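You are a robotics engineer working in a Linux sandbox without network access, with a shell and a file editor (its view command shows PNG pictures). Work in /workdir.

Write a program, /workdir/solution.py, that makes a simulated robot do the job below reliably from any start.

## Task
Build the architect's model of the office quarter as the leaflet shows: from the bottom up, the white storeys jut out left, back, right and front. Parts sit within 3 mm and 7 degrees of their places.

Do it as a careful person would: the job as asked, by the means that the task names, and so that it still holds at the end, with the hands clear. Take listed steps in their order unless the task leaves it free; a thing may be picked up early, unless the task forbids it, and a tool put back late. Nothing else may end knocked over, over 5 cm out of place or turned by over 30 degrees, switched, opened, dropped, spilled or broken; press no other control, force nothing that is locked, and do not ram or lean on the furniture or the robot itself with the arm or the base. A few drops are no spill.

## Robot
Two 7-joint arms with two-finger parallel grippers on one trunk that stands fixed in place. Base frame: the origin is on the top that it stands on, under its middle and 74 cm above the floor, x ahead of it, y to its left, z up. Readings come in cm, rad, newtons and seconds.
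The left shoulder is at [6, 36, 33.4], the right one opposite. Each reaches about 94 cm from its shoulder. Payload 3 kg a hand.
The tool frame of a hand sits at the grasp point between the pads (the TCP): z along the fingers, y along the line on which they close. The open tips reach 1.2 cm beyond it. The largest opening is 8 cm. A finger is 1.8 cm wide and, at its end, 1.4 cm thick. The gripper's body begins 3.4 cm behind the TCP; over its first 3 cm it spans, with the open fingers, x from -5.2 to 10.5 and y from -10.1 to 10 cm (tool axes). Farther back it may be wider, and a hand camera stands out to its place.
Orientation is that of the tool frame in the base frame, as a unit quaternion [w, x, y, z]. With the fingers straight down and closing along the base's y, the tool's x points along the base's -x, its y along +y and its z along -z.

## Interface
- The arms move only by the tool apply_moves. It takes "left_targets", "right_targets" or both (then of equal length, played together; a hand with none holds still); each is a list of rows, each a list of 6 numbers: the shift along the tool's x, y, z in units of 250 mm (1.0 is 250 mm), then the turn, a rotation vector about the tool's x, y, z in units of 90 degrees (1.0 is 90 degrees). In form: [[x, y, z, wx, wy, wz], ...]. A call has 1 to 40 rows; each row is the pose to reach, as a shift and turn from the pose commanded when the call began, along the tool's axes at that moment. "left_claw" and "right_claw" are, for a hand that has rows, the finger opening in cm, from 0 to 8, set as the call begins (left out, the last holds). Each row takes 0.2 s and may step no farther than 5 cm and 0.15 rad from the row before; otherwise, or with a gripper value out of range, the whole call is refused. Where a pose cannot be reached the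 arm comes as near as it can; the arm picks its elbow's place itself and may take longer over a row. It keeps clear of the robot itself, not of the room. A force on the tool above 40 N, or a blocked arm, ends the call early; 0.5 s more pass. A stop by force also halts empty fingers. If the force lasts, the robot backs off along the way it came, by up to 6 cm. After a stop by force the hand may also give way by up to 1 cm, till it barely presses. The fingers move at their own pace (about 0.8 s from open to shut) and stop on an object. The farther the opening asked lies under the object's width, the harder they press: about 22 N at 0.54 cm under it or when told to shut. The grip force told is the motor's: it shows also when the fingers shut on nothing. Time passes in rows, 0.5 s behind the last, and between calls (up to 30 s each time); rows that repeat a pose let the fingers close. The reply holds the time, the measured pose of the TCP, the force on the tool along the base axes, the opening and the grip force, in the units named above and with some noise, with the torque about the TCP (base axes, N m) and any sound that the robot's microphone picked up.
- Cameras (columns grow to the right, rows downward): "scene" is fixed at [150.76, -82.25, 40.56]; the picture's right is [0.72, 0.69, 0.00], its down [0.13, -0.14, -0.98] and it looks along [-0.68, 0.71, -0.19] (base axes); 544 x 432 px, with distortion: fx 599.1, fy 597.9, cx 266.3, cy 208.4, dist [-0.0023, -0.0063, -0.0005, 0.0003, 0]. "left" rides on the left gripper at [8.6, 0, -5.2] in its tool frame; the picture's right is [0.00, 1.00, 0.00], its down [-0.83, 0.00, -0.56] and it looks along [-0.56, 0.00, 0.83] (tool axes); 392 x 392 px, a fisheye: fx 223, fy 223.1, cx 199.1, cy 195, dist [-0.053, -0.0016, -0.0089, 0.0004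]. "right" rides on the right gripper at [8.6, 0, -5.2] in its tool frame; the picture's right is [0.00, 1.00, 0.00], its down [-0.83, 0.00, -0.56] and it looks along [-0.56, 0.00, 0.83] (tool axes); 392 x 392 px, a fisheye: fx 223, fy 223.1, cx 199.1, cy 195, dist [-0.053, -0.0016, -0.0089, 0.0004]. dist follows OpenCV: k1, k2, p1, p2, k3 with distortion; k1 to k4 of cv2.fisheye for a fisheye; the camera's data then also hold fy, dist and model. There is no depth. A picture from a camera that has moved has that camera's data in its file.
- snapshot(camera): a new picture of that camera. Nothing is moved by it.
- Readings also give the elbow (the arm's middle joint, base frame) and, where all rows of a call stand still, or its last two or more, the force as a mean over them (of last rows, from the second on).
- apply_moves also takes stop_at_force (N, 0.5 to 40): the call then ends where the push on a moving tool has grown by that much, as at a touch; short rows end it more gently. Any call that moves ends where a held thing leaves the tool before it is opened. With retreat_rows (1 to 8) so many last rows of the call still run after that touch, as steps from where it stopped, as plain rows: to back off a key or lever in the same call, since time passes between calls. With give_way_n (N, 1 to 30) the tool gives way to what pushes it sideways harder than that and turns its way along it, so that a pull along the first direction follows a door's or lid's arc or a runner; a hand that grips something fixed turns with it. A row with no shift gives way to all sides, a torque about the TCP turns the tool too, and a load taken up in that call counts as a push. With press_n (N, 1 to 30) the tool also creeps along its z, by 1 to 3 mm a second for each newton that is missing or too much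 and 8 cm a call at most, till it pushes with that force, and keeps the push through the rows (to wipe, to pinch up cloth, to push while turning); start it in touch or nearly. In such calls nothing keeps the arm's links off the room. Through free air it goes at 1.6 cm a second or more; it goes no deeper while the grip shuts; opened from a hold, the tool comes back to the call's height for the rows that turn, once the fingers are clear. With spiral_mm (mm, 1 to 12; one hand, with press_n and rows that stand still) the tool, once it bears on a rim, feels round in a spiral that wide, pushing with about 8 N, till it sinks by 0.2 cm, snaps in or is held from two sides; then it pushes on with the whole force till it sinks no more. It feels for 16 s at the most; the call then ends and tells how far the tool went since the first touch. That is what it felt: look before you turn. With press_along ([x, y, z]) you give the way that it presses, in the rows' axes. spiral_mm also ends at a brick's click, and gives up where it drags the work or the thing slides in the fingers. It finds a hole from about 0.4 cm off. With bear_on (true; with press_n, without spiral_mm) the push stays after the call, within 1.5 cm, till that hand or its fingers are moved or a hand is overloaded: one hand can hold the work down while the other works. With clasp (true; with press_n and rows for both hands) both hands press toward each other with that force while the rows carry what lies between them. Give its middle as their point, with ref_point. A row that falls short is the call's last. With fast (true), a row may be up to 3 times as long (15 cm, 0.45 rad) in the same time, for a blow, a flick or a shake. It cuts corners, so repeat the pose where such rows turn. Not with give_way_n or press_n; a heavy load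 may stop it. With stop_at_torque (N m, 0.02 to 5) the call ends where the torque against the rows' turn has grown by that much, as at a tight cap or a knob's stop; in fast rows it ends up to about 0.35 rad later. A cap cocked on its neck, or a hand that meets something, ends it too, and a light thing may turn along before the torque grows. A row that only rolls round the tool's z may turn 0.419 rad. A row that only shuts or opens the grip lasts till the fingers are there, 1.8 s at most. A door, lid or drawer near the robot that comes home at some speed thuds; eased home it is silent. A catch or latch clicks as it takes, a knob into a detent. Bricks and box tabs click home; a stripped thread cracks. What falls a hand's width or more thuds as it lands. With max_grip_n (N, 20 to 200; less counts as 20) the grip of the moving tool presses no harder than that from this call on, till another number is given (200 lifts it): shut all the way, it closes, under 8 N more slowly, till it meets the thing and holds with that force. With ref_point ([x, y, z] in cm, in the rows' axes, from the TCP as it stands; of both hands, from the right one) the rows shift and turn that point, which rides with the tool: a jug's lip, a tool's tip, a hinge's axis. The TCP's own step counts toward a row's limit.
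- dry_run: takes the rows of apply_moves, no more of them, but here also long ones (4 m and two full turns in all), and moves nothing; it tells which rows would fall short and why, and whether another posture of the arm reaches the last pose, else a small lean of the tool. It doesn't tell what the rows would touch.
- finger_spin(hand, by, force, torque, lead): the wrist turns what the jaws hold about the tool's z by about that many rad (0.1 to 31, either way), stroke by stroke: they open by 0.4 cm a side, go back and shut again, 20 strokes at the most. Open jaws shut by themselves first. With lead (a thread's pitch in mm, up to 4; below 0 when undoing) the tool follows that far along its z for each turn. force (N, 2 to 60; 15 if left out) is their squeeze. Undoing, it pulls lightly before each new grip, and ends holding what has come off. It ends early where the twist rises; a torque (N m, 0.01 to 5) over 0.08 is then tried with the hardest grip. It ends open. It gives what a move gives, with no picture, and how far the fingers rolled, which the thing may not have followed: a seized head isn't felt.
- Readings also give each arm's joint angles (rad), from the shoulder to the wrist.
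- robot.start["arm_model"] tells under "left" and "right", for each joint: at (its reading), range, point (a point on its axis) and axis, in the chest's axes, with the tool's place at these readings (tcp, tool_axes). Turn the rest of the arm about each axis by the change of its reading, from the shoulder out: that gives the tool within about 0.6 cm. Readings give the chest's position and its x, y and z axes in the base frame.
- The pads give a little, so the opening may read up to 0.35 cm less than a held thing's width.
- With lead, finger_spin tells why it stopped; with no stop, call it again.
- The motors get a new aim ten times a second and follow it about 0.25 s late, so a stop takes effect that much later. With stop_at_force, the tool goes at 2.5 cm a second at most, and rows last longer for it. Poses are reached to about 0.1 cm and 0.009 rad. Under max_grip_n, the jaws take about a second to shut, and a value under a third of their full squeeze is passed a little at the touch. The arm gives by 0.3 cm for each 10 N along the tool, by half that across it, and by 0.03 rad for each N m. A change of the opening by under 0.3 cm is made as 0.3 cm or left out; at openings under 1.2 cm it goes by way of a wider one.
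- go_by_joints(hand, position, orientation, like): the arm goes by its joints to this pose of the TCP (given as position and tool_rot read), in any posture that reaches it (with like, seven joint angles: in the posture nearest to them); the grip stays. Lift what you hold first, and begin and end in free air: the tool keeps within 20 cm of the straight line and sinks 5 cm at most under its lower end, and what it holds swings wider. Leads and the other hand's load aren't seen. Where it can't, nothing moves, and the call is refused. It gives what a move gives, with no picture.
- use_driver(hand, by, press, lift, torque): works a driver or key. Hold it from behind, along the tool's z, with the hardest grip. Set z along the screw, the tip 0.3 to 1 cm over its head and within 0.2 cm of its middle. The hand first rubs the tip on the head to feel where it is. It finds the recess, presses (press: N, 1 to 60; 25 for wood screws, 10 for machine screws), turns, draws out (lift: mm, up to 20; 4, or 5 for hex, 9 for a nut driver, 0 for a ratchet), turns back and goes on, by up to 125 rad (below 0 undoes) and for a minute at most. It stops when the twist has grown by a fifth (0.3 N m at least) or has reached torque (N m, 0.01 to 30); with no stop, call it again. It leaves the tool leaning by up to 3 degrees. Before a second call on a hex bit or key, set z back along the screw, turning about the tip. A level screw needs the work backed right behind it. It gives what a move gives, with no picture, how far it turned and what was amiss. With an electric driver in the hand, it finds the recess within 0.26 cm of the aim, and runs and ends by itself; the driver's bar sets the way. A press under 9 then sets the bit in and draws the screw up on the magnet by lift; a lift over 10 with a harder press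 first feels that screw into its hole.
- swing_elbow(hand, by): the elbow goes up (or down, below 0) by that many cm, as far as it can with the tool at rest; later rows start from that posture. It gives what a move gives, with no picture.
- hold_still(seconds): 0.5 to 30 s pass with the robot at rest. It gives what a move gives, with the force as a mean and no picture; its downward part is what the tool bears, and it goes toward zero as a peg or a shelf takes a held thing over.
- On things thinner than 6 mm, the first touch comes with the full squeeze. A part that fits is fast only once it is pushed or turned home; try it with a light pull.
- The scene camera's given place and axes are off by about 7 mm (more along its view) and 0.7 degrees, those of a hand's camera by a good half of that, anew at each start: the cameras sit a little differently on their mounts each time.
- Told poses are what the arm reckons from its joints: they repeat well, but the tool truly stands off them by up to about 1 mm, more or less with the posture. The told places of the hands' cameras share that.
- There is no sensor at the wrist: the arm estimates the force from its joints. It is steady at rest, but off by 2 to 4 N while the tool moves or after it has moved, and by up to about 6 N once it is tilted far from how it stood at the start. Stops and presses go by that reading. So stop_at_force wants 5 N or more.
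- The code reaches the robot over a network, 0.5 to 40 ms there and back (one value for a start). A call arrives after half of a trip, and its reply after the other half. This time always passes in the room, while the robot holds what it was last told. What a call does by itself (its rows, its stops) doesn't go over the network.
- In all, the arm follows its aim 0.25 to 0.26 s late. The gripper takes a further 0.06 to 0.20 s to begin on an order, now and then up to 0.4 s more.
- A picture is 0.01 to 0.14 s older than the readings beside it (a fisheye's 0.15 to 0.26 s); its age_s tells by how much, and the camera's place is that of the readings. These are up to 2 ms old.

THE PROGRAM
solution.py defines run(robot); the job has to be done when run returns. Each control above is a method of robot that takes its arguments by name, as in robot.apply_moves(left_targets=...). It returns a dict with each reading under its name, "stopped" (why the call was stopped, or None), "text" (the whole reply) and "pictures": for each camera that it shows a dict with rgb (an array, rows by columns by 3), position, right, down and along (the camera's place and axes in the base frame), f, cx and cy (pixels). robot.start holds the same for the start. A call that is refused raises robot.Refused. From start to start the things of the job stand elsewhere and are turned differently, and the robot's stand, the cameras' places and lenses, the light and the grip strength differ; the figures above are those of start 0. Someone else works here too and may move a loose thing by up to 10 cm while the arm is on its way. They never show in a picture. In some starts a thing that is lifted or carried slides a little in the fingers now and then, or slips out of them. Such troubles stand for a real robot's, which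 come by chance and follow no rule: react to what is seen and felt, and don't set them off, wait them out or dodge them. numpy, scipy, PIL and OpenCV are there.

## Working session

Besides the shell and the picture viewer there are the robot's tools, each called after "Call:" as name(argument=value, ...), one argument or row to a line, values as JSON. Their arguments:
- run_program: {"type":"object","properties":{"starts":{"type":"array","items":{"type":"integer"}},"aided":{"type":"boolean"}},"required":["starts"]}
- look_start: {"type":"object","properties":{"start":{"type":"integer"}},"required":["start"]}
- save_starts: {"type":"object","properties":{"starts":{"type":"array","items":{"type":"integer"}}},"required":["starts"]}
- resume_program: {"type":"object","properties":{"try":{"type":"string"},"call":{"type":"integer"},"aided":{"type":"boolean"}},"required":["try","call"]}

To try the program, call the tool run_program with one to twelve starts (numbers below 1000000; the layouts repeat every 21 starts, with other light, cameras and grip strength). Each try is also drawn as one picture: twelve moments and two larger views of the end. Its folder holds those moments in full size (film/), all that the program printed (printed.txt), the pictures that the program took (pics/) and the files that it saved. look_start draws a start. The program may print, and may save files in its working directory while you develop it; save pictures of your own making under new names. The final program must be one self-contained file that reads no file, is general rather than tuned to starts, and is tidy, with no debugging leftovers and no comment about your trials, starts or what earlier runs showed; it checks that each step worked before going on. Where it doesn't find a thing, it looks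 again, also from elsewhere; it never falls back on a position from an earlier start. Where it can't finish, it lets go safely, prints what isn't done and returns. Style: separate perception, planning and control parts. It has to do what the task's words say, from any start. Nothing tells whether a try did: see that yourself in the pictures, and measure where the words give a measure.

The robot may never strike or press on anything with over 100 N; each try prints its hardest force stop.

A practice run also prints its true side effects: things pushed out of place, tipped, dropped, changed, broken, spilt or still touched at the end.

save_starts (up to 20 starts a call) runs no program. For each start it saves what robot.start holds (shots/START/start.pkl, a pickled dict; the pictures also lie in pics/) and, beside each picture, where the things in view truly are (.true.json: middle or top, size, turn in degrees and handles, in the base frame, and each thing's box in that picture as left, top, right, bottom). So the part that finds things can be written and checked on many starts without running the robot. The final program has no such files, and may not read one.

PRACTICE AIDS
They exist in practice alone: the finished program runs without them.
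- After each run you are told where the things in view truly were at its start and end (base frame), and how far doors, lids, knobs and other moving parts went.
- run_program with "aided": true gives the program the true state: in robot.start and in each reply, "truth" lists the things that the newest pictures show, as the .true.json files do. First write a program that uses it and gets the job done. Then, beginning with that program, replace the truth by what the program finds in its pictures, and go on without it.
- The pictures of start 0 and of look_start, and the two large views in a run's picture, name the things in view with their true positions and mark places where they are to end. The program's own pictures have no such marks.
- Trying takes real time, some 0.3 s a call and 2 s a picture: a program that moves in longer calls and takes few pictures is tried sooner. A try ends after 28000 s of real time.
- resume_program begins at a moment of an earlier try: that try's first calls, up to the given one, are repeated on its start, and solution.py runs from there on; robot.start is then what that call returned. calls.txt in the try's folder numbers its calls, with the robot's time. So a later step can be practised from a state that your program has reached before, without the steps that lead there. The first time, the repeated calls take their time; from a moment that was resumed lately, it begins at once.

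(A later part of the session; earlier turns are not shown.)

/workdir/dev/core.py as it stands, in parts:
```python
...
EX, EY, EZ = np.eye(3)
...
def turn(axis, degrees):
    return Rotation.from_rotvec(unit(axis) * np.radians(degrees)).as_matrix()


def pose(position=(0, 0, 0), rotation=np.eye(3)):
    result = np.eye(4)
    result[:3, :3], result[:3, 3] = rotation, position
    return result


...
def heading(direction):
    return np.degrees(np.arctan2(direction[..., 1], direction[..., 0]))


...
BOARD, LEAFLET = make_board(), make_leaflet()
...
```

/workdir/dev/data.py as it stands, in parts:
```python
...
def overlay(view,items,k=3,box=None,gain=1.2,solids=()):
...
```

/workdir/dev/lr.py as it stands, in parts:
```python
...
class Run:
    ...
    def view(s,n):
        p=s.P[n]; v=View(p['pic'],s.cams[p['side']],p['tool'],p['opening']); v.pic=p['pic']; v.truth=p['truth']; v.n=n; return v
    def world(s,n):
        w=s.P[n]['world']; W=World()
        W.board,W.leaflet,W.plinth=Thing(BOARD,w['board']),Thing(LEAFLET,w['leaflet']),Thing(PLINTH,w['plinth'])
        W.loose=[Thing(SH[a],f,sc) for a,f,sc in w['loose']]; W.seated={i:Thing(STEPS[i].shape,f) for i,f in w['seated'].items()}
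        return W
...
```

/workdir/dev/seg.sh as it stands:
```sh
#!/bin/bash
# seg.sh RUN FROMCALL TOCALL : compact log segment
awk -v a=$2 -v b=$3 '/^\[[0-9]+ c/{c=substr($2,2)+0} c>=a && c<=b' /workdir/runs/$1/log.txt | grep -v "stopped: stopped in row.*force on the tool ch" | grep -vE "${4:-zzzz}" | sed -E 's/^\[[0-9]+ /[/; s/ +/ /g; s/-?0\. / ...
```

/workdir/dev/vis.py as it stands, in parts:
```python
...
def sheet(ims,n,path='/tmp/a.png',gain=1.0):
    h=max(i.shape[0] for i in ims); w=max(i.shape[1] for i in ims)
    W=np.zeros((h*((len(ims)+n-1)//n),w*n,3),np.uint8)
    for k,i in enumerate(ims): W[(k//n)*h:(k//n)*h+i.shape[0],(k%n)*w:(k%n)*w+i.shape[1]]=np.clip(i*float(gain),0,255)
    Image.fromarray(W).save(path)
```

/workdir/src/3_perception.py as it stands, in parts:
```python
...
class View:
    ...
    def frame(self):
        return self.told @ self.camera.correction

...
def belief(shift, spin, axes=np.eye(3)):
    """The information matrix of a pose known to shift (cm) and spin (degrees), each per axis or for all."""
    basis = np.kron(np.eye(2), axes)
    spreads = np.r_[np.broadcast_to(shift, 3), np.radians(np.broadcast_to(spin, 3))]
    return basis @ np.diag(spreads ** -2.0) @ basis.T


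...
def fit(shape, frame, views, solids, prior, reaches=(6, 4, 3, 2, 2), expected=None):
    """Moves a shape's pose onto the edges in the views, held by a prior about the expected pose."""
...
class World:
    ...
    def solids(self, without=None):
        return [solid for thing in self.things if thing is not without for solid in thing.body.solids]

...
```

```bash
cd /workdir; sed -n 1,160p src/3_perception.py; sed -n 352,404p src/3_perception.py; sed -n 556,604p src/3_perception.py
```

```text
# ======================================================================================
# Perception
# ======================================================================================

# The hand camera as built, in the tool frame; its columns are right, down and along.
CAMERA_MOUNT = pose((8.6, 0, -5.2), turn(EY, -34.25) @ turn(EZ, 90))
EDGE_DIRECTIONS = 8
FOCAL_LENGTH = 223
SURE, LIKELY, DOUBTFUL = 0.45, 0.36, 0.22
TONE_AXES = np.array([[1 / 3, 1 / 3, 1 / 3], [0.5, 0, -0.5], [-0.5, 1, -0.5]], np.float32)
PAINT_TONES = np.array(list(PAINTS.values()), np.float32)
PAINT_SPREADS = np.c_[np.full(len(PAINTS), 0.5),
                      0.07 + 0.15 * np.hypot(PAINT_TONES[:, 1], PAINT_TONES[:, 2]),
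                      0.022 + 0.15 * np.hypot(PAINT_TONES[:, 1], PAINT_TONES[:, 2])].astype(np.float32)
PAINT_SPREADS[PAINT_INDEX["mirror"]] *= 1.6


def colour_tones(rgb):
    """Brightness, warmth and greenness on a log scale, where a change of light is only a shift."""
    return np.log(np.asarray(rgb, np.float32) + 8) @ TONE_AXES.T


def paint_match(tones, paints):
    """How well tones agree with paints, from 0 to 1. Being darker counts less, as shade does that."""
    errors = (tones - PAINT_TONES[paints]) / PAINT_SPREADS[paints]
    errors[..., 0] = np.maximum(errors[..., 0], 0.65 * errors[..., 0])
    return np.exp(-0.5 * np.sum(errors ** 2, -1))


def finger_solids(opening, margin=0.0):
    """The two fingers in the tool frame, each as pad, slanted shank and root."""
    solids = []
    for side in (-1, 1):
        def layer(z, inner, outer, half):
            return [(x * (half + margin), side * (opening / 2 + y), z)
                    for x in (-1, 1) for y in (inner, outer + margin)]
        solids.append(Solid(layer(1.22 + margin, 0, 1.42, 0.9) + layer(-0.6 - margin, 0, 1.5, 0.92)))
        solids.append(Solid(layer(-0.5, 0.9 - margin, 1.5, 0.95) + layer(-2.2, 1.3 - margin, 2.62, 1.05)))
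        solids.append(Solid(layer(-2.1, 1.0 - margin, 2.62, 1.05) + layer(-3.5, 1.0 - margin, 2.62, 1.05)))
    return solids


class Camera:
    """What is learned about a hand's camera: its true seat on the mount and its white."""

    def __init__(self):
        self.correction = np.eye(4)
        self.white = None

    def take_white(self, plinth, views):
        """Takes the plinth's grey as the colour that the paints are told against."""
        spots = transform(plinth, PLINTH.spot_points[PLINTH.spot_paints == PAINT_INDEX["grey"]])
        views = [view for view in views if view.camera is self]
        tones = [view.sample(view.raw_tones, view.project(spots)[None])[0][view.sees(spots)] for view in views]
        self.white = np.median(np.vstack(tones), axis=0)
        for view in views:
            view.paint_maps.clear()


class View:
    """One picture of a hand camera, with its lens and the hand's own outline."""

    def __init__(self, picture, camera, tool, opening):
        self.camera, self.tool = camera, tool
        self.rgb = cv2.GaussianBlur(picture["rgb"].astype(np.float32), (0, 0), 0.6)
        self.raw_tones = colour_tones(cv2.GaussianBlur(self.rgb, (0, 0), 0.5))
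        self.focal = np.array([picture["f"], picture["fy"]])
        self.middle = np.array([picture["cx"], picture["cy"]])
        self.distortion = np.asarray(picture["dist"], float)
        axes = Rotation.from_matrix(np.c_[picture["right"], picture["down"], picture["along"]]).as_matrix()
        self.told = pose(tool[:3, 3], axes @ CAMERA_MOUNT[:3, :3].T) @ CAMERA_MOUNT
        own = finger_solids(opening, 0.12) + [Solid.box((-2.6, -10.3, -10), (2.6, 10.3, -3.25))]
        self.blockers = [solid.placed(tool) for solid in own]
        self.paint_maps = {}
        if camera.white is None:
            pixels = self.raw_tones[40:250, 60:330].reshape(-1, 3)
            camera.white = np.median(pixels[pixels[:, 0] > np.percentile(pixels[:, 0], 80)], axis=0)

    @property
    def frame(self):
        return self.told @ self.camera.correction

    @property
    def eye(self):
        return self.frame[:3, 3]

    def project(self, points):
        frame = self.frame
        local = (points - frame[:3, 3]) @ frame[:3, :3]
        off_axis = np.hypot(local[..., 0], local[..., 1]) + 1e-9
        angle = np.arctan2(off_axis, local[..., 2]).clip(0, 1.3)
        square, k = angle * angle, self.distortion
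        bent = angle * (1 + square * (k[0] + square * (k[1] + square * (k[2] + square * k[3]))))
        return self.middle + self.focal * local[..., :2] * (bent / off_axis)[..., None]

    def covers(self, pixels, margin=4):
        size = np.array(self.rgb.shape[1::-1]) - 1
        inside = np.all((pixels > margin) & (pixels < size - margin), axis=-1)
        return inside & (np.linalg.norm((pixels - self.middle) / self.focal, axis=-1) < 0.96 - margin / self.focal[0])

    def sees(self, points, solids=()):
        seen = self.covers(self.project(points))
        if seen.any():
            eye, middle = self.eye, points.mean(0)
            spread, ray = np.linalg.norm(points - middle, axis=1).max(), middle - eye
            solids = [*self.blockers, *solids]
            offsets = np.array([solid.centre for solid in solids]) - eye
            aside = np.linalg.norm(offsets - np.clip(offsets @ ray / (ray @ ray), 0, 1)[:, None] * ray, axis=1)
            for solid, gap in zip(solids, aside):
                if gap < solid.radius + spread:
                    seen &= ~solid.hides(eye, points)
        return seen

    @staticmethod
    def sample(image, pixels):
        pixels = pixels.astype(np.float32)
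        return cv2.remap(image, pixels[..., 0], pixels[..., 1], cv2.INTER_LINEAR, borderMode=cv2.BORDER_REPLICATE)

    def tones(self, pixels):
        return self.sample(self.raw_tones, pixels) - self.camera.white

    @cached_property
    def edge_field(self):
        """Edge clarity per pixel, and the cosine and sine of twice the edge normal's angle."""
        dx, dy = (cv2.Sobel(self.rgb, -1, *order, ksize=1) for order in ((1, 0), (0, 1)))
        xx, yy, xy = (dx * dx).sum(2), (dy * dy).sum(2), (dx * dy).sum(2)
        square = (xx + yy) / (0.03 * self.rgb.sum(2) + 5) ** 2
        return square / (square + 1), (xx - yy) / (xx + yy + 1e-6), 2 * xy / (xx + yy + 1e-6)

    @cached_property
    def edge_maps(self):
        """How clear an edge lies near each pixel, for each of several directions."""
        clarity, cosine, sine = self.edge_field
        maps = [clarity * (cosine * np.cos(angle) + sine * np.sin(angle)).clip(0) ** 2
                for angle in np.arange(EDGE_DIRECTIONS, dtype=np.float32) * 2 * np.pi / EDGE_DIRECTIONS]
        return np.array([255 * cv2.GaussianBlur(cv2.dilate(m, np.ones((2, 2))), (0, 0), 1.0) for m in maps], np.uint8)

    def paint_map(self, paint):
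        if paint not in self.paint_maps:
            self.paint_maps[paint] = (255 * np.sqrt(paint_match(self.raw_tones - self.camera.white, paint))).astype(np.uint8)
        return self.paint_maps[paint]

    def novelty(self, things):
        """A weight for each pixel, which is low where one of the known things is seen."""
        weights = np.ones(self.rgb.shape[:2], np.float32)
        for thing in things:
            pixels = self.project(transform(thing.frame, thing.shape.skin))
            pixels = np.rint(pixels[self.covers(pixels, -40)]).astype(np.int32)
            if len(pixels) > 2:
                cv2.fillConvexPoly(weights, cv2.convexHull(pixels), 0.35)
        return cv2.erode(weights, np.ones((3, 3)))

    def seed_map(self, shape, known):
        """High where the shape's paint is ringed by edges of all directions, and no known thing accounts for it."""
        blur, novelty = 5 * shape.solids[0].radius, self.novelty(known)
        clarity, cosine, sine = self.edge_field
        clarity, cosine, sine = (cv2.GaussianBlur(clarity * part, (0, 0), blur) for part in (1, cosine, sine))
        paint = cv2.GaussianBlur(novelty * (self.paint_map(shape.main_paint) / np.float32(255)) ** 2, (0, 0), blur / 2)
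        return paint * np.sqrt((clarity - np.hypot(cosine, sine) - 0.02).clip(0))



def draw(weights, count):
    """Indices of count samples, spread over the weights."""
    total = np.cumsum(weights + 1e-9)
    return np.searchsorted(total, (np.arange(count) + 0.5) / count * total[-1])


@lru_cache(maxsize=None)
def template(shape, direction):
    """A fixed number of edge points, tangents, spots and paints, as seen from a direction in the shape's frame."""
    eye = shape.anchor + unit(direction) * (20 + shape.radius)
    points, tangents, _, _, weights = edge_samples(shape, eye)
    edges, spots = draw(weights, 48 + 4 * int(shape.radius)), draw(spot_weights(shape, eye), 16 + 2 * int(shape.radius))
    return points[edges] - shape.anchor, tangents[edges], shape.spot_points[spots] - shape.anchor, shape.spot_paints[spots]


def rate_poses(shape, rotations, anchors, views):
    """Rough scores, by rotation and anchor place, of the shape in the views. The places lie close together."""
    middle = anchors.mean(0)
    edges = colour = 0.0
    for view in views:
        directions = np.rint(4 * unit(view.eye - middle) @ rotations).astype(int)
        points, tangents, spots, paints = map(np.array, zip(*(template(shape, tuple(d)) for d in directions.tolist())))
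        points, tangents, spots = (vectors @ rotations.transpose(0, 2, 1) for vectors in (points, tangents, spots))
        pixels = view.project(middle + points)
        run = view.project(middle + points + 0.05 * tangents) - pixels
        layers = np.rint(np.arctan2(-run[..., 0], run[..., 1]) / np.pi * EDGE_DIRECTIONS).astype(int) % EDGE_DIRECTIONS
        height, width = view.rgb.shape[:2]
        shifts = np.rint(view.project(anchors) - view.project(middle)).astype(int) @ [1, width]

        def mean_of(maps, layers, pixels):
            shown = view.covers(pixels, 10)
            index = np.where(shown, layers * height * width + np.rint(pixels).astype(int) @ [1, width], 0)
            values = maps.take(index[..., None] + shifts, mode="clip").astype(np.float32)
            return np.einsum("rm,rmn->rn", (shown / (shown.sum(1, keepdims=True) + 5) / 255).astype(np.float32), values)

        used, paint_layers = np.unique(paints, return_inverse=True)
        edges = edges + mean_of(view.edge_maps, layers, pixels)
        colour = colour + mean_of(np.array([view.paint_map(paint) for paint in used]),
                                  paint_layers.reshape(paints.shape), view.project(middle + spots))
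    return edges * colour / len(views) ** 2


def best_poses(shape, rotations, middles, reach, step, views):
    """For each rotation the best score and anchor place, out of squares of places about the middles."""
    squares = [grid(middle, reach, step) for middle in middles]
    scores, places = np.hstack([rate_poses(shape, rotations, square, views) for square in squares]), np.vstack(squares)
    lowest = (rotations[:, 2] @ (shape.corners - shape.anchor).T).min(1)
    scores *= lowest[:, None] + places[:, 2] > -0.6
    return scores.max(1), places[scores.argmax(1)]


class Search:
    """Looks for parts at the points of a space, in a set of views."""

    def __init__(self, world, views, points):
        self.world, self.views, self.points = world, views, points
        self.sights = []
        for view in views:
            near = np.flatnonzero(unit(view.eye - points)[:, 2] > 0.7)
            near = near[view.sees(points[near])]
            weights = np.linalg.norm(points[near] - view.eye, axis=1) ** -4.0
            self.sights.append((near, np.rint(view.project(points[near])).astype(int), weights))

    def promise(self, shape):
        known = [thing for thing in self.world.things if thing is not self.world.board]
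        total, weight = np.zeros((2, len(self.points)))
        for view, (near, pixels, weights) in zip(self.views, self.sights):
            total[near] += weights * view.seed_map(shape, known)[pixels[:, 1], pixels[:, 0]]
            weight[near] += weights
        return total / (weight + 40.0 ** -4)

    def find(self, shape, count):
        """Poses for parts of a kind apart from what is known, the best first. It stops once count of them are sure."""
        promise, solids = self.promise(shape), self.world.solids()
        index = np.flatnonzero(promise > 0.15 * promise.max())
        promise, points = promise[index], self.points[index]
        for solid in solids:
            promise[solid.distance(points) < 0.3] = 0
        found, reach = [], 1.6 + 0.5 * shape.solids[0].radius
        for tried in range(45 + 10 * count):
            enough = SURE if tried < 14 + 6 * count else LIKELY
            if not promise.any() or sum(result.score > enough for result in found) >= count:
                break
            seed = points[promise.argmax()]
            promise[np.abs(points - seed).max(1) < 1.6] = 0
            result = examine(shape, seed, self.views, solids)
            result = result and self.world.credit(shape, result)
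            if result is None or result.score < DOUBTFUL / 2:
                promise[np.linalg.norm((points - seed)[:, :2], axis=1) < reach] *= 0.7
            if result is None or result.score < DOUBTFUL:
                continue
            rivals = [other for other in found if same_place(shape, result.frame, other.frame)]
            if all(result.score > other.score for other in rivals):
                found = [other for other in found if not any(other is rival for rival in rivals)] + [result]
            gaps = shape.solids[0].distance(transform(inverse(result.frame), points))
            promise[gaps < 2.0] *= 0.5 if rivals or result.score > SURE else 0.8
            promise[gaps < 1.0] *= result.score < SURE
        return sorted(found, key=lambda result: -result.score)
```

```bash
cd /workdir; grep -n "====\|TROUBLE" runs/018_start70/log.txt | cut -c1-130 | sed -n 7,24p; grep -n "tree" runs/018_start70/log.txt | head -3 | cut -c1-100;  grep -A6 "find tree" runs/018_start70/log.txt | head -14| cut -c1-150
```

```text
180:[1975 c183 p58] ==== step 6 tree 1
216:[2230 c216 p66] ==== step 7 tree 2
231:[2277 c224 p68] TROUBLE the hand met something on its way to the tree [63.05  7.3   2.2 ]
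240:[2326 c234 p72] ==== check_model
250:[2387 c244 p76] ==== step 7 tree 2
283:[2659 c279 p84] ==== step 8 tree 3
299:[2724 c289 p86] TROUBLE the hand met something on its way to the tree [67.95 17.26  2.36]
310:[2839 c309 p93] ==== step 8 tree 3
347:[3189 c344 p101] ==== step 9 tree 4
364:[3262 c354 p103] TROUBLE the hand met something on its way to the tree [63.05  7.32  2.22]
371:[3305 c362 p107] ==== check_model
385:[3378 c372 p111] ==== step 9 tree 4
402:[3439 c381 p113] TROUBLE the hand met something on its way to the tree [63.02  7.3   2.2 ]
409:[3495 c391 p117] ==== check_model
424:[3559 c402 p121] ==== step 9 tree 4
439:[3620 c411 p123] TROUBLE the hand met something on its way to the tree [63.    7.17  2.02]
446:[3658 c419 p127] ==== check_model
460:[3720 c429 p131] ==== step 9 tree 4
23:[697 c67 p28] find tree 4.3s 
68:[1258 c103 p41]   track tree score 0.54 (was 0.64) seen 49 moved [-0.04 -0.05  0.01  0.16  0.42 -
86:[1410 c117 p44]   track tree score 0.56 (was 0.64) seen 36 moved [ 0.03  0.08 -0.    0.02 -0.13  
[697 c67 p28] find tree 4.3s 
      0.64 [61.3  26.81  1.98] lean 89.2 yaw 1.5 truth far 
      0.64 [48.95 34.52  1.99] lean 89.1 yaw 82.0 truth far 
      0.50 [64.23  5.15  2.66] lean 97.9 yaw -149.8 truth far 
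      0.47 [66.46 15.21  2.55] lean 97.8 yaw 142.3 truth d [-0.06 -0.1  -0.09] tilt 101/97.8 dyaw 0.0
[765 c73 p30]   elbow left [-0.31 -0.22  0.    2.4   0.01  0.96 -1.89]
[849 c83 p34] look_closer 
--
[2326 c234 p72] find tree 1.5s 
      0.58 [64.19  5.12  2.52] lean 97.7 yaw -153.1 truth far
[2326 c234 p72] ==== check_model
[2387 c244 p76]   plinth True 0.54 seen 1196 [48.97 12.73  0.89] lean 0.0 yaw 89.8
[2387 c244 p76]   track solar roof score 0.47 (was 0.67) seen 363 moved [ 0.01 -0.04 -0.02 -0.2   0.44  0.21] truth d [-0.04 -0.1  -0.09] tilt 0/0.5 d
[2387 c244 p76]   confirm solar roof True [0.08 0.48]
```

View /workdir/runs/018_start70/film.png

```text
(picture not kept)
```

```bash
cd /workdir; grep -m1 "layout" runs/018_start70/log.txt | cut -c1-200; bash dev/seg.sh 018_start70 344 620 "confirm|plinth True|track (solar|dome|foot|wing|round|storey|lobby|roof|tower|spire)|elbow|meet|drop|check_model" 150 | grep -E "PLAN|pick|feel|TROUBLE|find|^ 0\." | head -90
```

```text
[421 c60 p25] layout [53.48 12.69 -0.04] lean 0.0 yaw -90.0 [29.43  7.41  0.6 ] lean 29.7 yaw 91.2
[c344 p101] PLAN tree cost 11.4 seats True 2.1s
 pick left c2.8 tcp [63.92 5.89 3.11] lean 17 yaw -67 w0.5 o2.3 hold [0.75 0 0.75]
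[c350 p102] feel False left to go [ 0.01 -0.02 0.02] F [-0.7 0.9 0.4] 
[c353 p103] feel True left to go [-0.41 0.03 -1.24] F [0.3 1.3 1. ] 
[c354 p103] TROUBLE the hand met something on its way to the tree [63.05 7.32 2.22]
[c362 p107] find tree 1.4s 
 0.55 [64.14 5.05 2.46] lean 96.5 yaw -155.4 truth far
[c372 p111] PLAN tree cost 11.8 seats True 2.2s
 pick right c3.4 tcp [63.86 5.61 3.07] lean 23 yaw -63 w0.5 o2.3 hold [0.68 0 0.56]
[c377 p112] feel False left to go [-0.03 -0.01 0 ] F [ 0.4 -0.2 1.1] 
[c380 p113] feel True left to go [-0.21 0.29 -0.82] F [-0.7 0.3 2.4] 
[c381 p113] TROUBLE the hand met something on its way to the tree [63.02 7.3 2.2 ]
[c391 p117] find tree 1.2s 
 0.57 [64.01 4.81 1.88] lean 87.1 yaw -155.4 truth far
[c402 p121] PLAN tree cost 14.4 seats True 2.6s
 pick left c6.5 tcp [63.98 4.88 2.56] lean 33 yaw -67 w0.5 o2.3 hold [0.68 0 0.11]
[c407 p122] feel False left to go [ 0.02 0.02 -0.02] F [-0.3 0.3 0.8] 
[c410 p123] feel True left to go [-0.41 0.85 -1.44] F [-1.2 0 2.9] 
[c411 p123] TROUBLE the hand met something on its way to the tree [63. 7.17 2.02]
[c419 p127] find tree 1.1s 
 0.55 [64.05 4.82 1.92] lean 88.3 yaw -155.7 truth far
[c429 p131] PLAN tree cost 13.2 seats True 1.9s
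 pick right c5.1 tcp [63.86 5.75 2.7 ] lean 15 yaw 114 w0.5 o1.1 hold [-0.78 0 0.95]
[c433 p132] feel False left to go [ 0.01 -0.04 -0.03] F [-0.2 1.9 -0.7] 
[c436 p133] feel True left to go [-0.38 -0.15 -1.34] F [-1.8 1.5 3.5] 
[c437 p133] TROUBLE the hand met something on its way to the tree [62.97 7.15 2.01]
[c446 p137] find tree 0.8s 
 0.54 [64.05 4.85 1.89] lean 87.4 yaw -155.2 truth far
 0.51 [64.1 4.85 1.93] lean 87.8 yaw -154.4 truth far
[c465 p144] PLAN tree cost 14.6 seats True 2.2s
 pick right c6.3 tcp [63.88 5.33 2.63] lean 32 yaw -65 w0.5 o2.3 hold [0.68 0 0.56]
[c470 p145] feel False left to go [-0.02 -0.03 0.01] F [-0.2 0.6 2.4] 
[c473 p146] feel True left to go [-0.31 0.74 -1.33] F [-1.4 3.3 4.3] 
[c474 p146] TROUBLE the hand met something on its way to the tree [63.04 7.15 2.05]
[c485 p150] find tree 0.9s 
 0.54 [64.02 4.83 1.88] lean 87.4 yaw -157.2 truth far
 0.51 [64.09 4.82 1.99] lean 89.0 yaw -155.3 truth far
[c503 p157] PLAN tree cost 14.1 seats True 2.0s
 pick right c6.1 tcp [63.89 5.76 2.76] lean 15 yaw 114 w0.5 o1.6 hold [-0.78 0 0.95]
[c507 p158] feel False left to go [ 0.01 -0.03 -0.09] F [0.1 0.7 2.6] 
[c510 p159] feel True left to go [-0.32 -0.15 -1.34] F [-0.3 2.3 1.7] 
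[c511 p159] TROUBLE the hand met something on its way to the tree [63.02 7.15 2.04]
[c520 p163] find tree 1.5s 
 0.55 [64.07 4.82 1.93] lean 87.8 yaw -154.8 truth far
 0.51 [64.08 4.85 1.95] lean 88.2 yaw -155.5 truth far
[c539 p170] PLAN tree cost 15.3 seats True 2.5s
 pick right c5.5 tcp [63.88 5.77 2.73] lean 15 yaw -65 w0.5 o1.1 hold [0.78 0 0.95]
[c544 p171] feel False left to go [-0.03 0.03 0.07] F [-0.2 3.5 2.1] 
[c547 p172] feel True left to go [-0.28 -0.15 -1.31] F [0.8 1.4 3. ] 
[c548 p172] TROUBLE the hand met something on its way to the tree [63.09 7.18 2.04]
[c559 p176] find tree 1.5s 
 0.54 [64.04 4.83 1.9 ] lean 87.5 yaw -155.3 truth far
 0.51 [64.12 4.84 1.96] lean 88.3 yaw -154.4 truth far
[c577 p183] PLAN tree cost 14.7 seats True 2.1s
 pick left c5.3 tcp [63.91 5.77 2.74] lean 15 yaw -65 w0.5 o1.6 hold [0.78 0 0.95]
[c582 p184] feel False left to go [ 0.02 0 -0.03] F [0 0 1.5] 
[c585 p185] feel True left to go [-0.31 -0.12 -1.33] F [-1. -0.6 1.5] 
[c586 p185] TROUBLE the hand met something on its way to the tree [63.05 7.16 2.07]
[c594 p189] find tree 1.4s 
 0.53 [64.07 4.84 1.92] lean 87.7 yaw -154.6 truth far
 0.52 [64.11 4.83 1.98] lean 88.7 yaw -154.7 truth far
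[c613 p196] PLAN tree cost 15.2 seats True 2.3s
 pick left c6.6 tcp [63.88 5.32 2.67] lean 31 yaw -65 w0.5 o2.3 hold [0.68 0 0.56]
[c618 p197] feel False left to go [-0.04 0.01 -0.07] F [-1. 0.4 1.1] 
```

```bash
cd /workdir/dev; cat > t_x.py <<'E'
from lr import *
r=Run('018_start70')
ims=[]
for n in (101,102,112,122):
    W=r.world(n); it=[(t.shape,t.frame) for t in W.loose+[W.board]]
    im=overlay(r.view(n),it,2,None); ims.append(im)
vis.sheet(ims,2)
print(W.board.frame)
E
OMP_NUM_THREADS=1 python3 t_x.py
```

```text
[[ 0.001  1.    -0.    53.481]
 [-1.     0.001 -0.001 12.693]
 [-0.001  0.     1.    -0.038]
 [ 0.     0.     0.     1.   ]]
```

View /tmp/a.png

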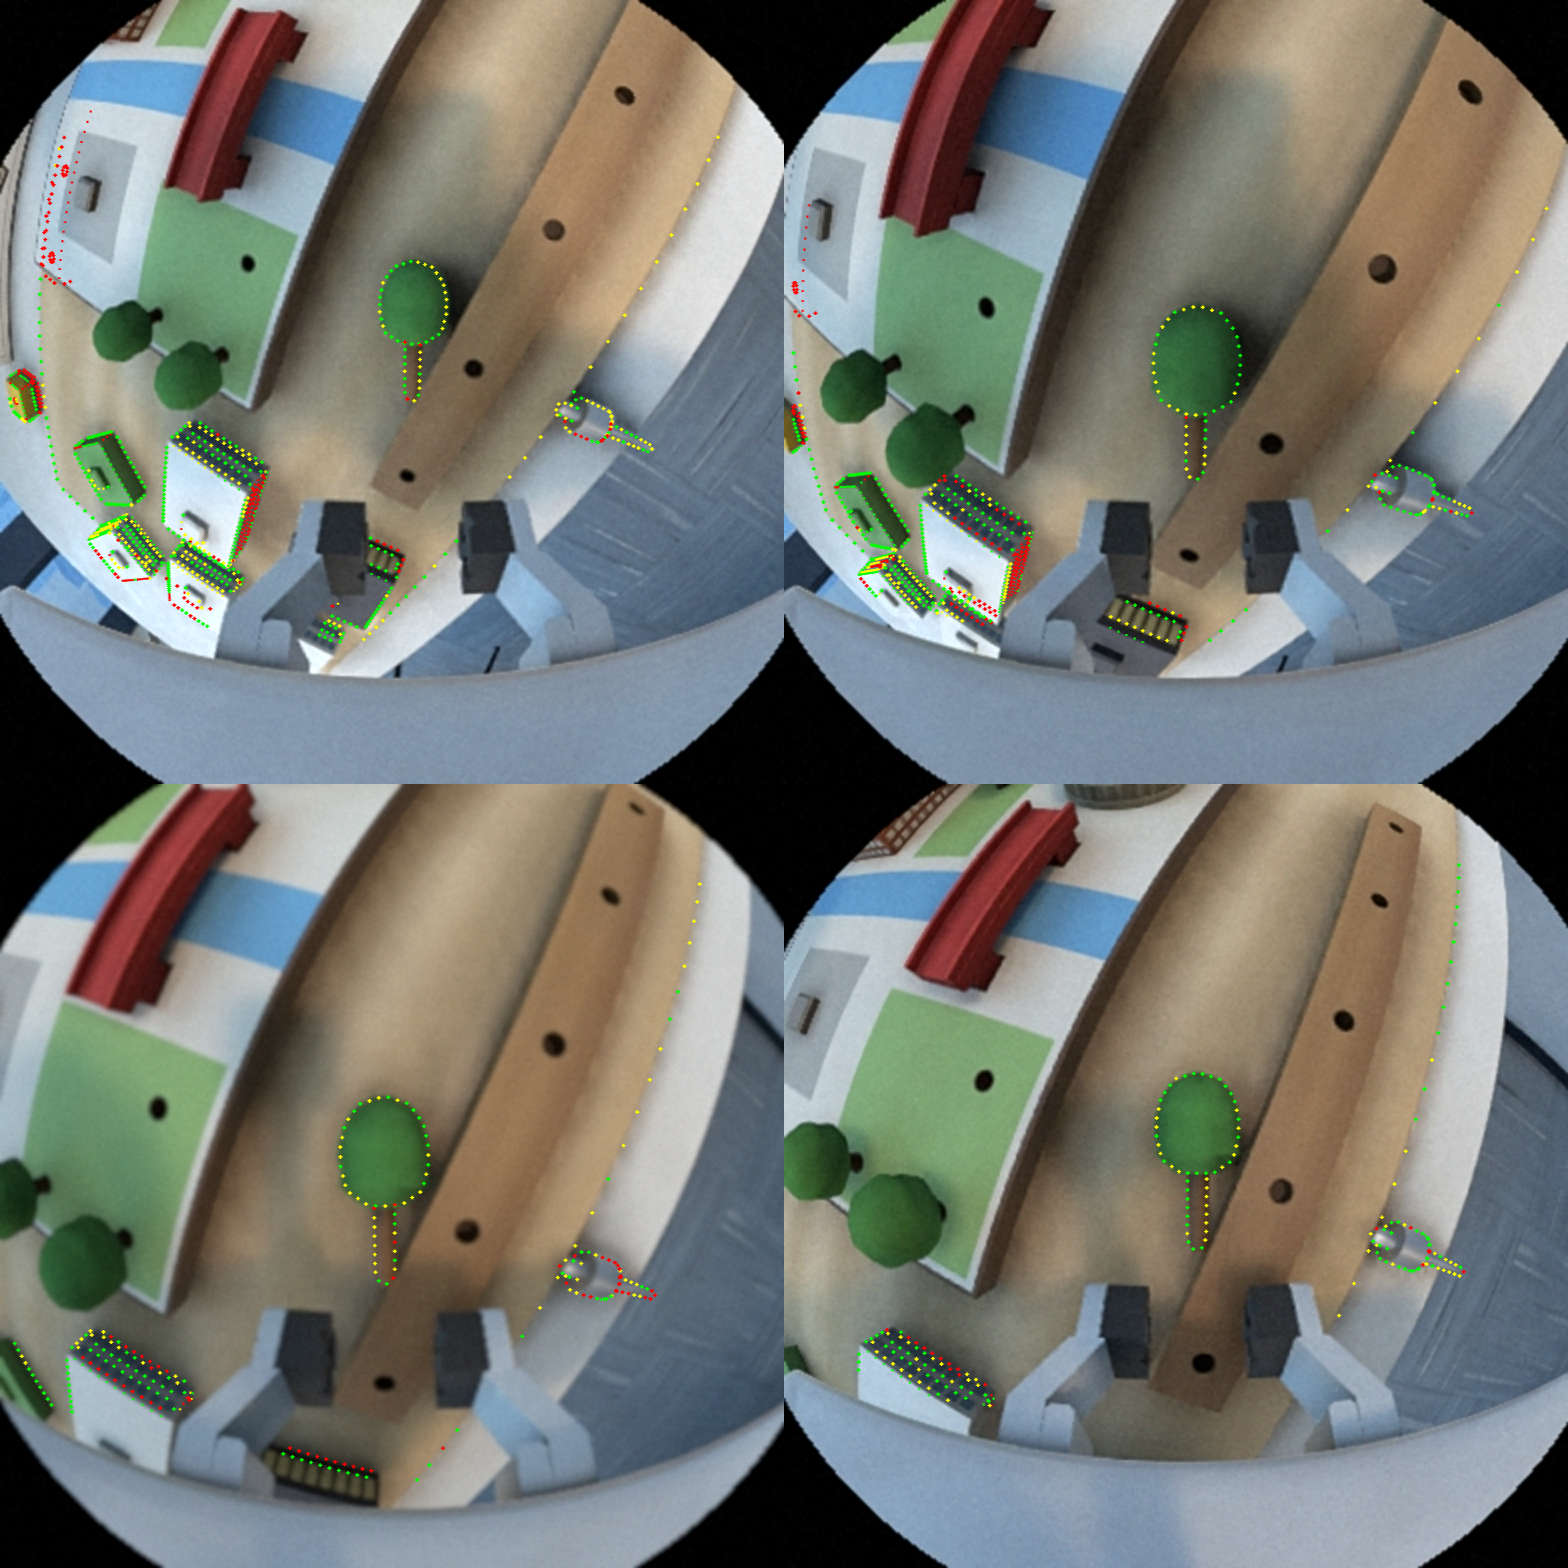

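```bash
cd /workdir/dev; grep -h -m1 "layout" ../runs/01[2578]_*/log.txt | awk '{print $10,$11,$12}' | tr '\n' ';'; echo; cat > t_x.py <<'E'
from lr import *
from multiprocessing import Pool
def one(d):
    r=Run(d); N=next((n for n,p in enumerate(r.P) if 'survey' not in p['caller'] or 'look_closer' in p['caller']),len(r.P)-1)
    W=r.world(N); W.loose=[]
    ov=[r.view(n) for n in range(N) if 'find_layout' in r.P[n]['caller']]
    sv=[r.view(n) for n in range(N) if 'survey_views' in r.P[n]['caller']]
    out=d[-11:]+' yaw %.0f'%heading(W.board.frame[:3,0])
    for views in (ov,ov+sv):
        out+=' |'
        for flip in (0,180):
            f=fit(BOARD,W.board.frame@pose((0,0,0),turn(EZ,flip)),views,W.solids(W.board),belief((0.5,0.5,0.05),(0.1,0.1,1)),(5,3,2))
            out+=' %.2f (e %.2f c %.2f seen %.0f)'%(f.score,f.edges,f.colour,f.seen)
    return out
for o in Pool(2).imap(one,sorted(glob.glob('/workdir/runs/01[78]_*'))): print(o)
E
OMP_NUM_THREADS=1 python3 t_x.py; sed -n 276,318p ../src/3_perception.py; sed -n 621,630p ../src/3_perception.py
```

```text
0.0 yaw 90.0;0.0 yaw 90.1;yaw 90.2 [30.32;yaw 93.3 [30.17;yaw 90.0 [30.26;yaw 89.9 [34.06;yaw 89.9 [32.69;yaw 90.0 [33.06;yaw 88.6 [31.58;yaw 90.3 [32.5;yaw 89.4 [31.38;yaw 87.7 [33.7;yaw 90.1 [33.74;yaw 88.9 [30.9;yaw 90.0 [29.77;yaw 90.0 [29.45;yaw 90.9 [29.89;yaw 87.7 [33.67;yaw 89.6 [29.5;yaw 90.2 [30.33;yaw 93.5 [30.12;yaw 89.9 [30.35;0.0 yaw 90.0;yaw 90.0 [33.14;yaw 89.9 [33.8;yaw 90.3 [32.53;yaw 88.9 [30.93;yaw 90.0 [29.49;yaw 89.8 [29.92;yaw 87.7 [33.7;yaw 89.7 [28.87;yaw 90.1 [34.77;yaw 90.2 [30.37;yaw 93.4 [30.11;yaw 89.9 [30.34;yaw 89.9 [32.73;0.0 yaw 89.9;yaw 91.2 [30.77;yaw 89.3 [31.44;yaw 90.1 [29.89;yaw -90.0 [29.43;0.0 yaw 89.7;yaw 90.1 [20.36;yaw 90.0 [32.09;yaw 90.2 [30.35;yaw 90.1 [34.56;yaw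 90.0 [33.06;yaw 88.6 [31.57;
017_start42 yaw 90 | 0.47 (e 0.54 c 0.77 seen 501) 0.41 (e 0.50 c 0.67 seen 318) | 0.40 (e 0.47 c 0.74 seen 2214) 0.35 (e 0.43 c 0.65 seen 1277)
017_start45 yaw 90 | 0.46 (e 0.54 c 0.74 seen 504) 0.38 (e 0.49 c 0.62 seen 324) | 0.40 (e 0.47 c 0.70 seen 2217) 0.32 (e 0.42 c 0.60 seen 1244)
017_start46 yaw 89 | 0.45 (e 0.52 c 0.74 seen 491) 0.39 (e 0.49 c 0.64 seen 310) | 0.39 (e 0.46 c 0.73 seen 2227) 0.32 (e 0.41 c 0.64 seen 1298)
017_start49 yaw 90 | 0.40 (e 0.44 c 0.82 seen 485) 0.34 (e 0.40 c 0.75 seen 302) | 0.37 (e 0.42 c 0.79 seen 2202) 0.30 (e 0.35 c 0.73 seen 1268)
017_start50 yaw 90 | 0.46 (e 0.53 c 0.75 seen 478) 0.38 (e 0.48 c 0.64 seen 304) | 0.38 (e 0.45 c 0.70 seen 2167) 0.32 (e 0.41 c 0.61 seen 1288)
017_start51 yaw 88 | 0.46 (e 0.53 c 0.75 seen 499) 0.37 (e 0.46 c 0.64 seen 316) | 0.37 (e 0.45 c 0.69 seen 2101) 0.30 (e 0.39 c 0.60 seen 1268)
017_start52 yaw 90 | 0.43 (e 0.49 c 0.75 seen 441) 0.31 (e 0.39 c 0.65 seen 291) | 0.38 (e 0.44 c 0.74 seen 1797) 0.26 (e 0.32 c 0.65 seen 1178)
017_start53 yaw 90 | 0.45 (e 0.52 c 0.75 seen 483) 0.39 (e 0.48 c 0.64 seen 300) | 0.39 (e 0.47 c 0.71 seen 2160) 0.33 (e 0.42 c 0.61 seen 1279)
017_start56 yaw 90 | 0.42 (e 0.49 c 0.74 seen 505) 0.35 (e 0.45 c 0.63 seen 320) | 0.36 (e 0.43 c 0.72 seen 2123) 0.30 (e 0.38 c 0.62 seen 1217)
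017_start57 yaw 93 | 0.36 (e 0.42 c 0.73 seen 511) 0.21 (e 0.26 c 0.61 seen 477) | 0.30 (e 0.36 c 0.69 seen 2061) 0.18 (e 0.23 c 0.61 seen 1730)
017_start58 yaw 90 | 0.42 (e 0.47 c 0.80 seen 484) 0.37 (e 0.44 c 0.71 seen 302) | 0.38 (e 0.43 c 0.76 seen 2176) 0.32 (e 0.39 c 0.68 seen 1238)
017_start60 yaw 90 | 0.44 (e 0.52 c 0.73 seen 482) 0.36 (e 0.45 c 0.62 seen 298) | 0.36 (e 0.44 c 0.69 seen 2162) 0.30 (e 0.39 c 0.58 seen 1267)
018_start64 yaw 90 | 0.47 (e 0.54 c 0.73 seen 499) 0.40 (e 0.50 c 0.62 seen 316) | 0.40 (e 0.48 c 0.69 seen 2165) 0.34 (e 0.44 c 0.59 seen 1271)
018_start65 yaw 91 | 0.46 (e 0.53 c 0.75 seen 489) 0.38 (e 0.48 c 0.65 seen 306) | 0.40 (e 0.46 c 0.73 seen 2103) 0.33 (e 0.42 c 0.64 seen 1242)
018_start68 yaw 89 | 0.45 (e 0.51 c 0.77 seen 511) 0.38 (e 0.46 c 0.69 seen 327) | 0.40 (e 0.47 c 0.74 seen 2118) 0.32 (e 0.40 c 0.66 seen 1280)
018_start69 yaw 90 | 0.45 (e 0.52 c 0.74 seen 495) 0.35 (e 0.44 c 0.64 seen 315) | 0.38 (e 0.45 c 0.71 seen 2162) 0.31 (e 0.40 c 0.61 seen 1296)
018_start70 yaw -90 | 0.35 (e 0.41 c 0.77 seen 319) 0.42 (e 0.46 c 0.84 seen 503) | 0.32 (e 0.37 c 0.76 seen 1149) 0.40 (e 0.45 c 0.82 seen 1892)
018_start73 yaw 90 | 0.39 (e 0.45 c 0.78 seen 448) 0.29 (e 0.35 c 0.66 seen 297) | 0.33 (e 0.38 c 0.75 seen 2015) 0.25 (e 0.31 c 0.67 seen 1258)
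018_start75 yaw 90 | 0.31 (e 0.36 c 0.74 seen 499) 0.29 (e 0.34 c 0.70 seen 344) | 0.29 (e 0.33 c 0.76 seen 2005) 0.27 (e 0.32 c 0.72 seen 1316)
018_start76 yaw 90 | 0.47 (e 0.54 c 0.77 seen 509) 0.39 (e 0.48 c 0.67 seen 327) | 0.40 (e 0.46 c 0.73 seen 2275) 0.34 (e 0.42 c 0.64 seen 1327)
018_start77 yaw 90 | 0.43 (e 0.49 c 0.76 seen 502) 0.36 (e 0.45 c 0.65 seen 318) | 0.37 (e 0.44 c 0.73 seen 2189) 0.31 (e 0.39 c 0.64 seen 1291)
018_start80 yaw 90 | 0.47 (e 0.54 c 0.79 seen 511) 0.40 (e 0.47 c 0.70 seen 328) | 0.40 (e 0.46 c 0.75 seen 2239) 0.34 (e 0.41 c 0.67 seen 1264)
018_start82 yaw 90 | 0.42 (e 0.48 c 0.75 seen 488) 0.36 (e 0.44 c 0.65 seen 305) | 0.38 (e 0.43 c 0.76 seen 2129) 0.30 (e 0.37 c 0.67 seen 1265)
018_start83 yaw 89 | 0.47 (e 0.55 c 0.75 seen 494) 0.40 (e 0.49 c 0.66 seen 315) | 0.40 (e 0.47 c 0.71 seen 2166) 0.34 (e 0.42 c 0.63 seen 1285)


def judge(shape, frame, views, solids):
    """How much of the shape's edges and paints the views show at this pose, and how much they could."""
    found = possible = painted = spots = 0.0
    for view in views:
        matches = match_edges(shape, frame, view, solids, 2)
        if matches is None:
            continue
        found += np.sum(matches.weights * matches.clarity * np.exp(-0.5 * (matches.offsets / 0.9) ** 2))
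        possible += matches.weights.sum()
        points = transform(frame, shape.spot_points)
        facing = spot_weights(shape, transform(inverse(frame), view.eye)) * view.sees(points, solids)
        painted += facing @ paint_match(view.tones(view.project(points)[None])[0], shape.spot_paints) ** 0.5
        spots += facing.sum()
    edges, colour = found / (possible + 2), (painted + 0.3) / (spots + 0.5)
    return Fit(frame, edges * np.sqrt(colour), edges, colour, possible, None)


def fit(shape, frame, views, solids, prior, reaches=(6, 4, 3, 2, 2), expected=None):
    """Moves a shape's pose onto the edges in the views, held by a prior about the expected pose."""
    expected = frame if expected is None else expected
    information = prior
    for reach in reaches:
        found = [m for m in (match_edges(shape, frame, view, solids, reach) for view in views) if m is not None]
        if not found:
            break
        matches = Matches(*(np.concatenate(column) for column in zip(*found)))
        centre = transform(frame, shape.centre)
        rows, pull = twist_rows(matches, centre), twist_between(frame, expected, shape.centre)
        twist = np.zeros(6)
        for scale in np.geomspace(reach, reach / 3.5, 4):
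            weighted = rows.T * robust_weights(matches, matches.offsets - rows @ twist, scale)
            information = weighted @ rows + prior
            twist = np.linalg.solve(information, weighted @ matches.offsets + prior @ pull)
        frame = twisted(frame, twist, centre)
    return judge(shape, frame, views, solids)._replace(information=information)


def best_of(fits):
    """The fit with the highest score, or None if there is none."""
    return max(filter(None, fits), key=lambda result: result.score, default=None)



def scan(shape, rotations, middle, reach, views, solids, prior):
    """The best fit of a large thing whose anchor lies at the height of a middle, and within reach of it."""
    scores, anchors = best_poses(shape, rotations, grid(middle, reach, 3.0), 1.2, 0.6, views)
    fits = [fit(shape, anchored(shape, anchors[index], rotations[index]), views, solids, prior, (8, 6, 4, 3, 2, 2))
            for index in np.argsort(-scores)[:6]]
    return best_of(fits)
```

```bash
cd /workdir; grep -n "TROUBLE" runs/018_start65/log.txt | cut -c1-150; bash dev/seg.sh 018_start65 478 545 "confirm|plinth True|track (solar|dome|foot|wing|round|tree|lobby|roof|tower|spire)" 230 | head -60
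```

```text
106:[1612 c131 p45] TROUBLE the hand met something on its way to the solar roof [48.12 43.69  1.69]
125:[1754 c147 p50] TROUBLE the solar roof slipped out of the fingers [54.72 40.29  4.11]
379:[3336 c370 p101] TROUBLE the tree slipped out of the fingers [58.6  28.81 11.27]
541:[4359 c514 p137] TROUBLE the right arm did not get through: the arm fell short [46.99  7.22 16.52]
595:[4681 c567 p156] TROUBLE the storey is not seen at its place [45.34  8.54 11.24]
669:[5225 c642 p182] TROUBLE the storey jutting right would not go home [45.38  7.17  9.68]
709:[5391 c675 p193] TROUBLE the storey slipped out of the fingers [ 58.64 -11.17   4.43]
736:[5515 c700 p200] TROUBLE the storey jutting right would not go home [45.37  7.17  9.7 ]
789:[5700 c742 p213] TROUBLE the storey jutting right would not go home [45.5   7.21  9.7 ]
844:[5915 c782 p226] TROUBLE the storey jutting right would not go home [45.54  7.23  9.7 ]
[c478 p130] elbow right [-0.16 -0.27 -0.02 2.44 -0.01 0.96 -1.75]
[c480 p131] track storey score 0.40 (was 0.57) seen 110 moved [-0.02 -0.1 0 -0.18 0 0.39] truth d [ 0.05 -0.08 -0.05] tilt 0/0.2 dyaw 0.5
[c482 p131] feel False left to go [-0.05 0.01 0.02] F [ 0.8 -0.1 1.9] 
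[c483 p131] closed True 5.0 42.7
[c486 p132] held storey score 0.45 moved(tool) [ 0.13 0.02 -0.03] [ 0 -0.13 -0.23] truth d [-0.02 0.07 -0.01] tilt 0/0.5 dyaw 0.4
[c486 p132] track storey score 0.44 (was 0.56) seen 34 moved [-0.04 0.02 -0.01 -0.09 0.14 0.42] truth d [-0.02 0.05 -0.06] tilt 0/0.4 dyaw 0.9
[c488 p132] feel True left to go [-0.04 0 -0.33] F [2.3 1.1 2.7] load [45.41 7.23 7.35] lean 0.5 yaw -178.4
[c488 p132] lower 0.04 
[c488 p132] stands_home True [-0.04 0 -0.03] 0.5
[c488 p132] relieved (0.0,) F 2.7
[c491 p133] track storey score 0.54 (was 0.57) seen 110 moved [-0.02 0 0.01 0.01 0.03 0.02] truth d [-0.02 -0.02 -0.05] tilt 0/0.5 dyaw 0.6
[c491 p133] ==== step 13 storey jutting right
[c491 p133] PLAN storey cost 1.2 seats True 1.2s
 pick right c0.6 tcp [57.09 -6.49 2.44] lean 0 yaw 91 w5.0 o6.8 hold [1.3 0 1.53]
 drop right c0.6 tcp [45.34 8.5 11.23] lean 0 yaw 91 w5.0 o6.8 hold [1.3 0 1.53]
[c493 p133] elbow left [-0.31 -0.22 0 2.39 0.01 0.97 -1.89]
[c495 p134] track storey score 0.72 (was 0.51) seen 111 moved [0 -0.08 0.02 -0.09 -0.18 0.1 ] truth d [-0.01 -0.07 -0.02] tilt 0/0.5 dyaw 0.1
[c497 p134] feel False left to go [0 0.06 -0.01] F [-0.6 -0.2 -2.1] 
[c498 p134] closed True 5.0 42.7
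[c501 p135] held storey score 0.62 moved(tool) [ 0 0.03 0 ] [-0.3 -0.36 0.04] truth d [ 0.04 -0.03 -0.05] tilt 0/0.8 dyaw 0.1
[c501 p135] track storey score 0.63 (was 0.57) seen 112 moved [ 0 -0.03 0.01 0.24 0.2 -0.08] truth d [ 0.01 -0.09 -0.07] tilt 0/0.4 dyaw 0.5
[c503 p135] feel False left to go [-0.08 -0.03 -0.33] F [-1.3 -1.5 4.5] load [45.47 7.19 9.7 ] lean 0.2 yaw 90.9
[c503 p135] lower 0.03 
[c503 p135] stands_home True [-0.08 -0.03 -0.03] 0.2
[c504 p135] relieved (0.0,) F 2.4
[c507 p136] track storey score 0.69 (was 0.51) seen 110 moved [0 -0.06 0.01 0.42 -0.26 0.18] truth d [ 0.06 -0.05 -0.07] tilt 0/0.6 dyaw 0.1
[c507 p136] ==== step 14 storey jutting front
[c507 p136] PLAN storey cost 1.2 seats True 0.7s
 pick right c0.7 tcp [ 65.82 -17.69 2.43] lean 0 yaw 91 w5.0 o6.8 hold [1.3 0 1.53]
 drop right c0.6 tcp [46.71 7.2 13.6 ] lean 0 yaw 1 w5.0 o6.8 hold [1.3 0 1.53]
[c509 p137] track storey score 0.71 (was 0.60) seen 110 moved [ 0 -0.04 0.02 0.28 -0.04 -0.01] truth d [ 0.02 -0.03 -0.03] tilt 0/0.3 dyaw 0.1
[c511 p137] feel False left to go [ 0.01 -0.01 0.02] F [ 0.1 -0.4 -1.4] 
[c512 p137] closed True 5.0 43.3
[c514 p137] TROUBLE the right arm did not get through: the arm fell short [46.99 7.22 16.52]
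[c514 p137] PLAN storey cost 0.7 seats False 0.0s
 pick right c0.0 tcp [46.99 7.22 16.52] lean 1 yaw 1 w5.0 oNone hold [1.31 0 1.51]
 drop right c0.7 tcp [ 62.83 -16.51 2.41] lean 0 yaw 30 w5.0 o6.8 hold [1.31 0 1.51]
[c515 p137] PLAN storey cost 2.7 seats False 0.0s
 pick right c0.0 tcp [ 62.38 -16.69 4.58] lean 1 yaw 30 w5.0 oNone hold [1.31 0 1.51]
 drop right c2.7 tcp [ 62.83 -16.51 2.41] lean 0 yaw 30 w5.0 o6.8 hold [1.31 0 1.51]
[c517 p138] held storey score 0.23 moved(tool) [0.78 0 0.03] [-0.35 -1. 0.49] truth d [-0.62 -0.37 1.6 ] tilt 8/1.0 dyaw -0.5
[c519 p138] feel True left to go [-0.07 -0.03 -2.45] F [-1.6 -1.1 -1.7] load [ 61.76 -17.12 3.05] lean 0.5 yaw 30.0
[c519 p138] relieved () F -1.7
[c522 p139] track storey score 0.31 (was 0.60) seen 106 moved [ 0.06 -0.25 0 0.3 0.02 1.08] truth d [-0.34 -0.63 2.1 ] tilt 0/0.7 dyaw 0.1
[c530 p143] track storey score 0.09 (was 0.60) seen 307 moved [-0.16 0.1 -0.01 0.05 -0.07 2.26] truth d [-0.5 -0.53 2.09] tilt 0/0.7 dyaw 2.4
[c530 p143] find storey 1.2s 
 0.64 [ 62.25 -16.77 0.9 ] lean 0.0 yaw 31.2 truth d [ 0.06 0 -0.05] tilt 0/0.0 dyaw 0.2
[c539 p147] ==== check_model
```

View /workdir/runs/018_start65/film.png

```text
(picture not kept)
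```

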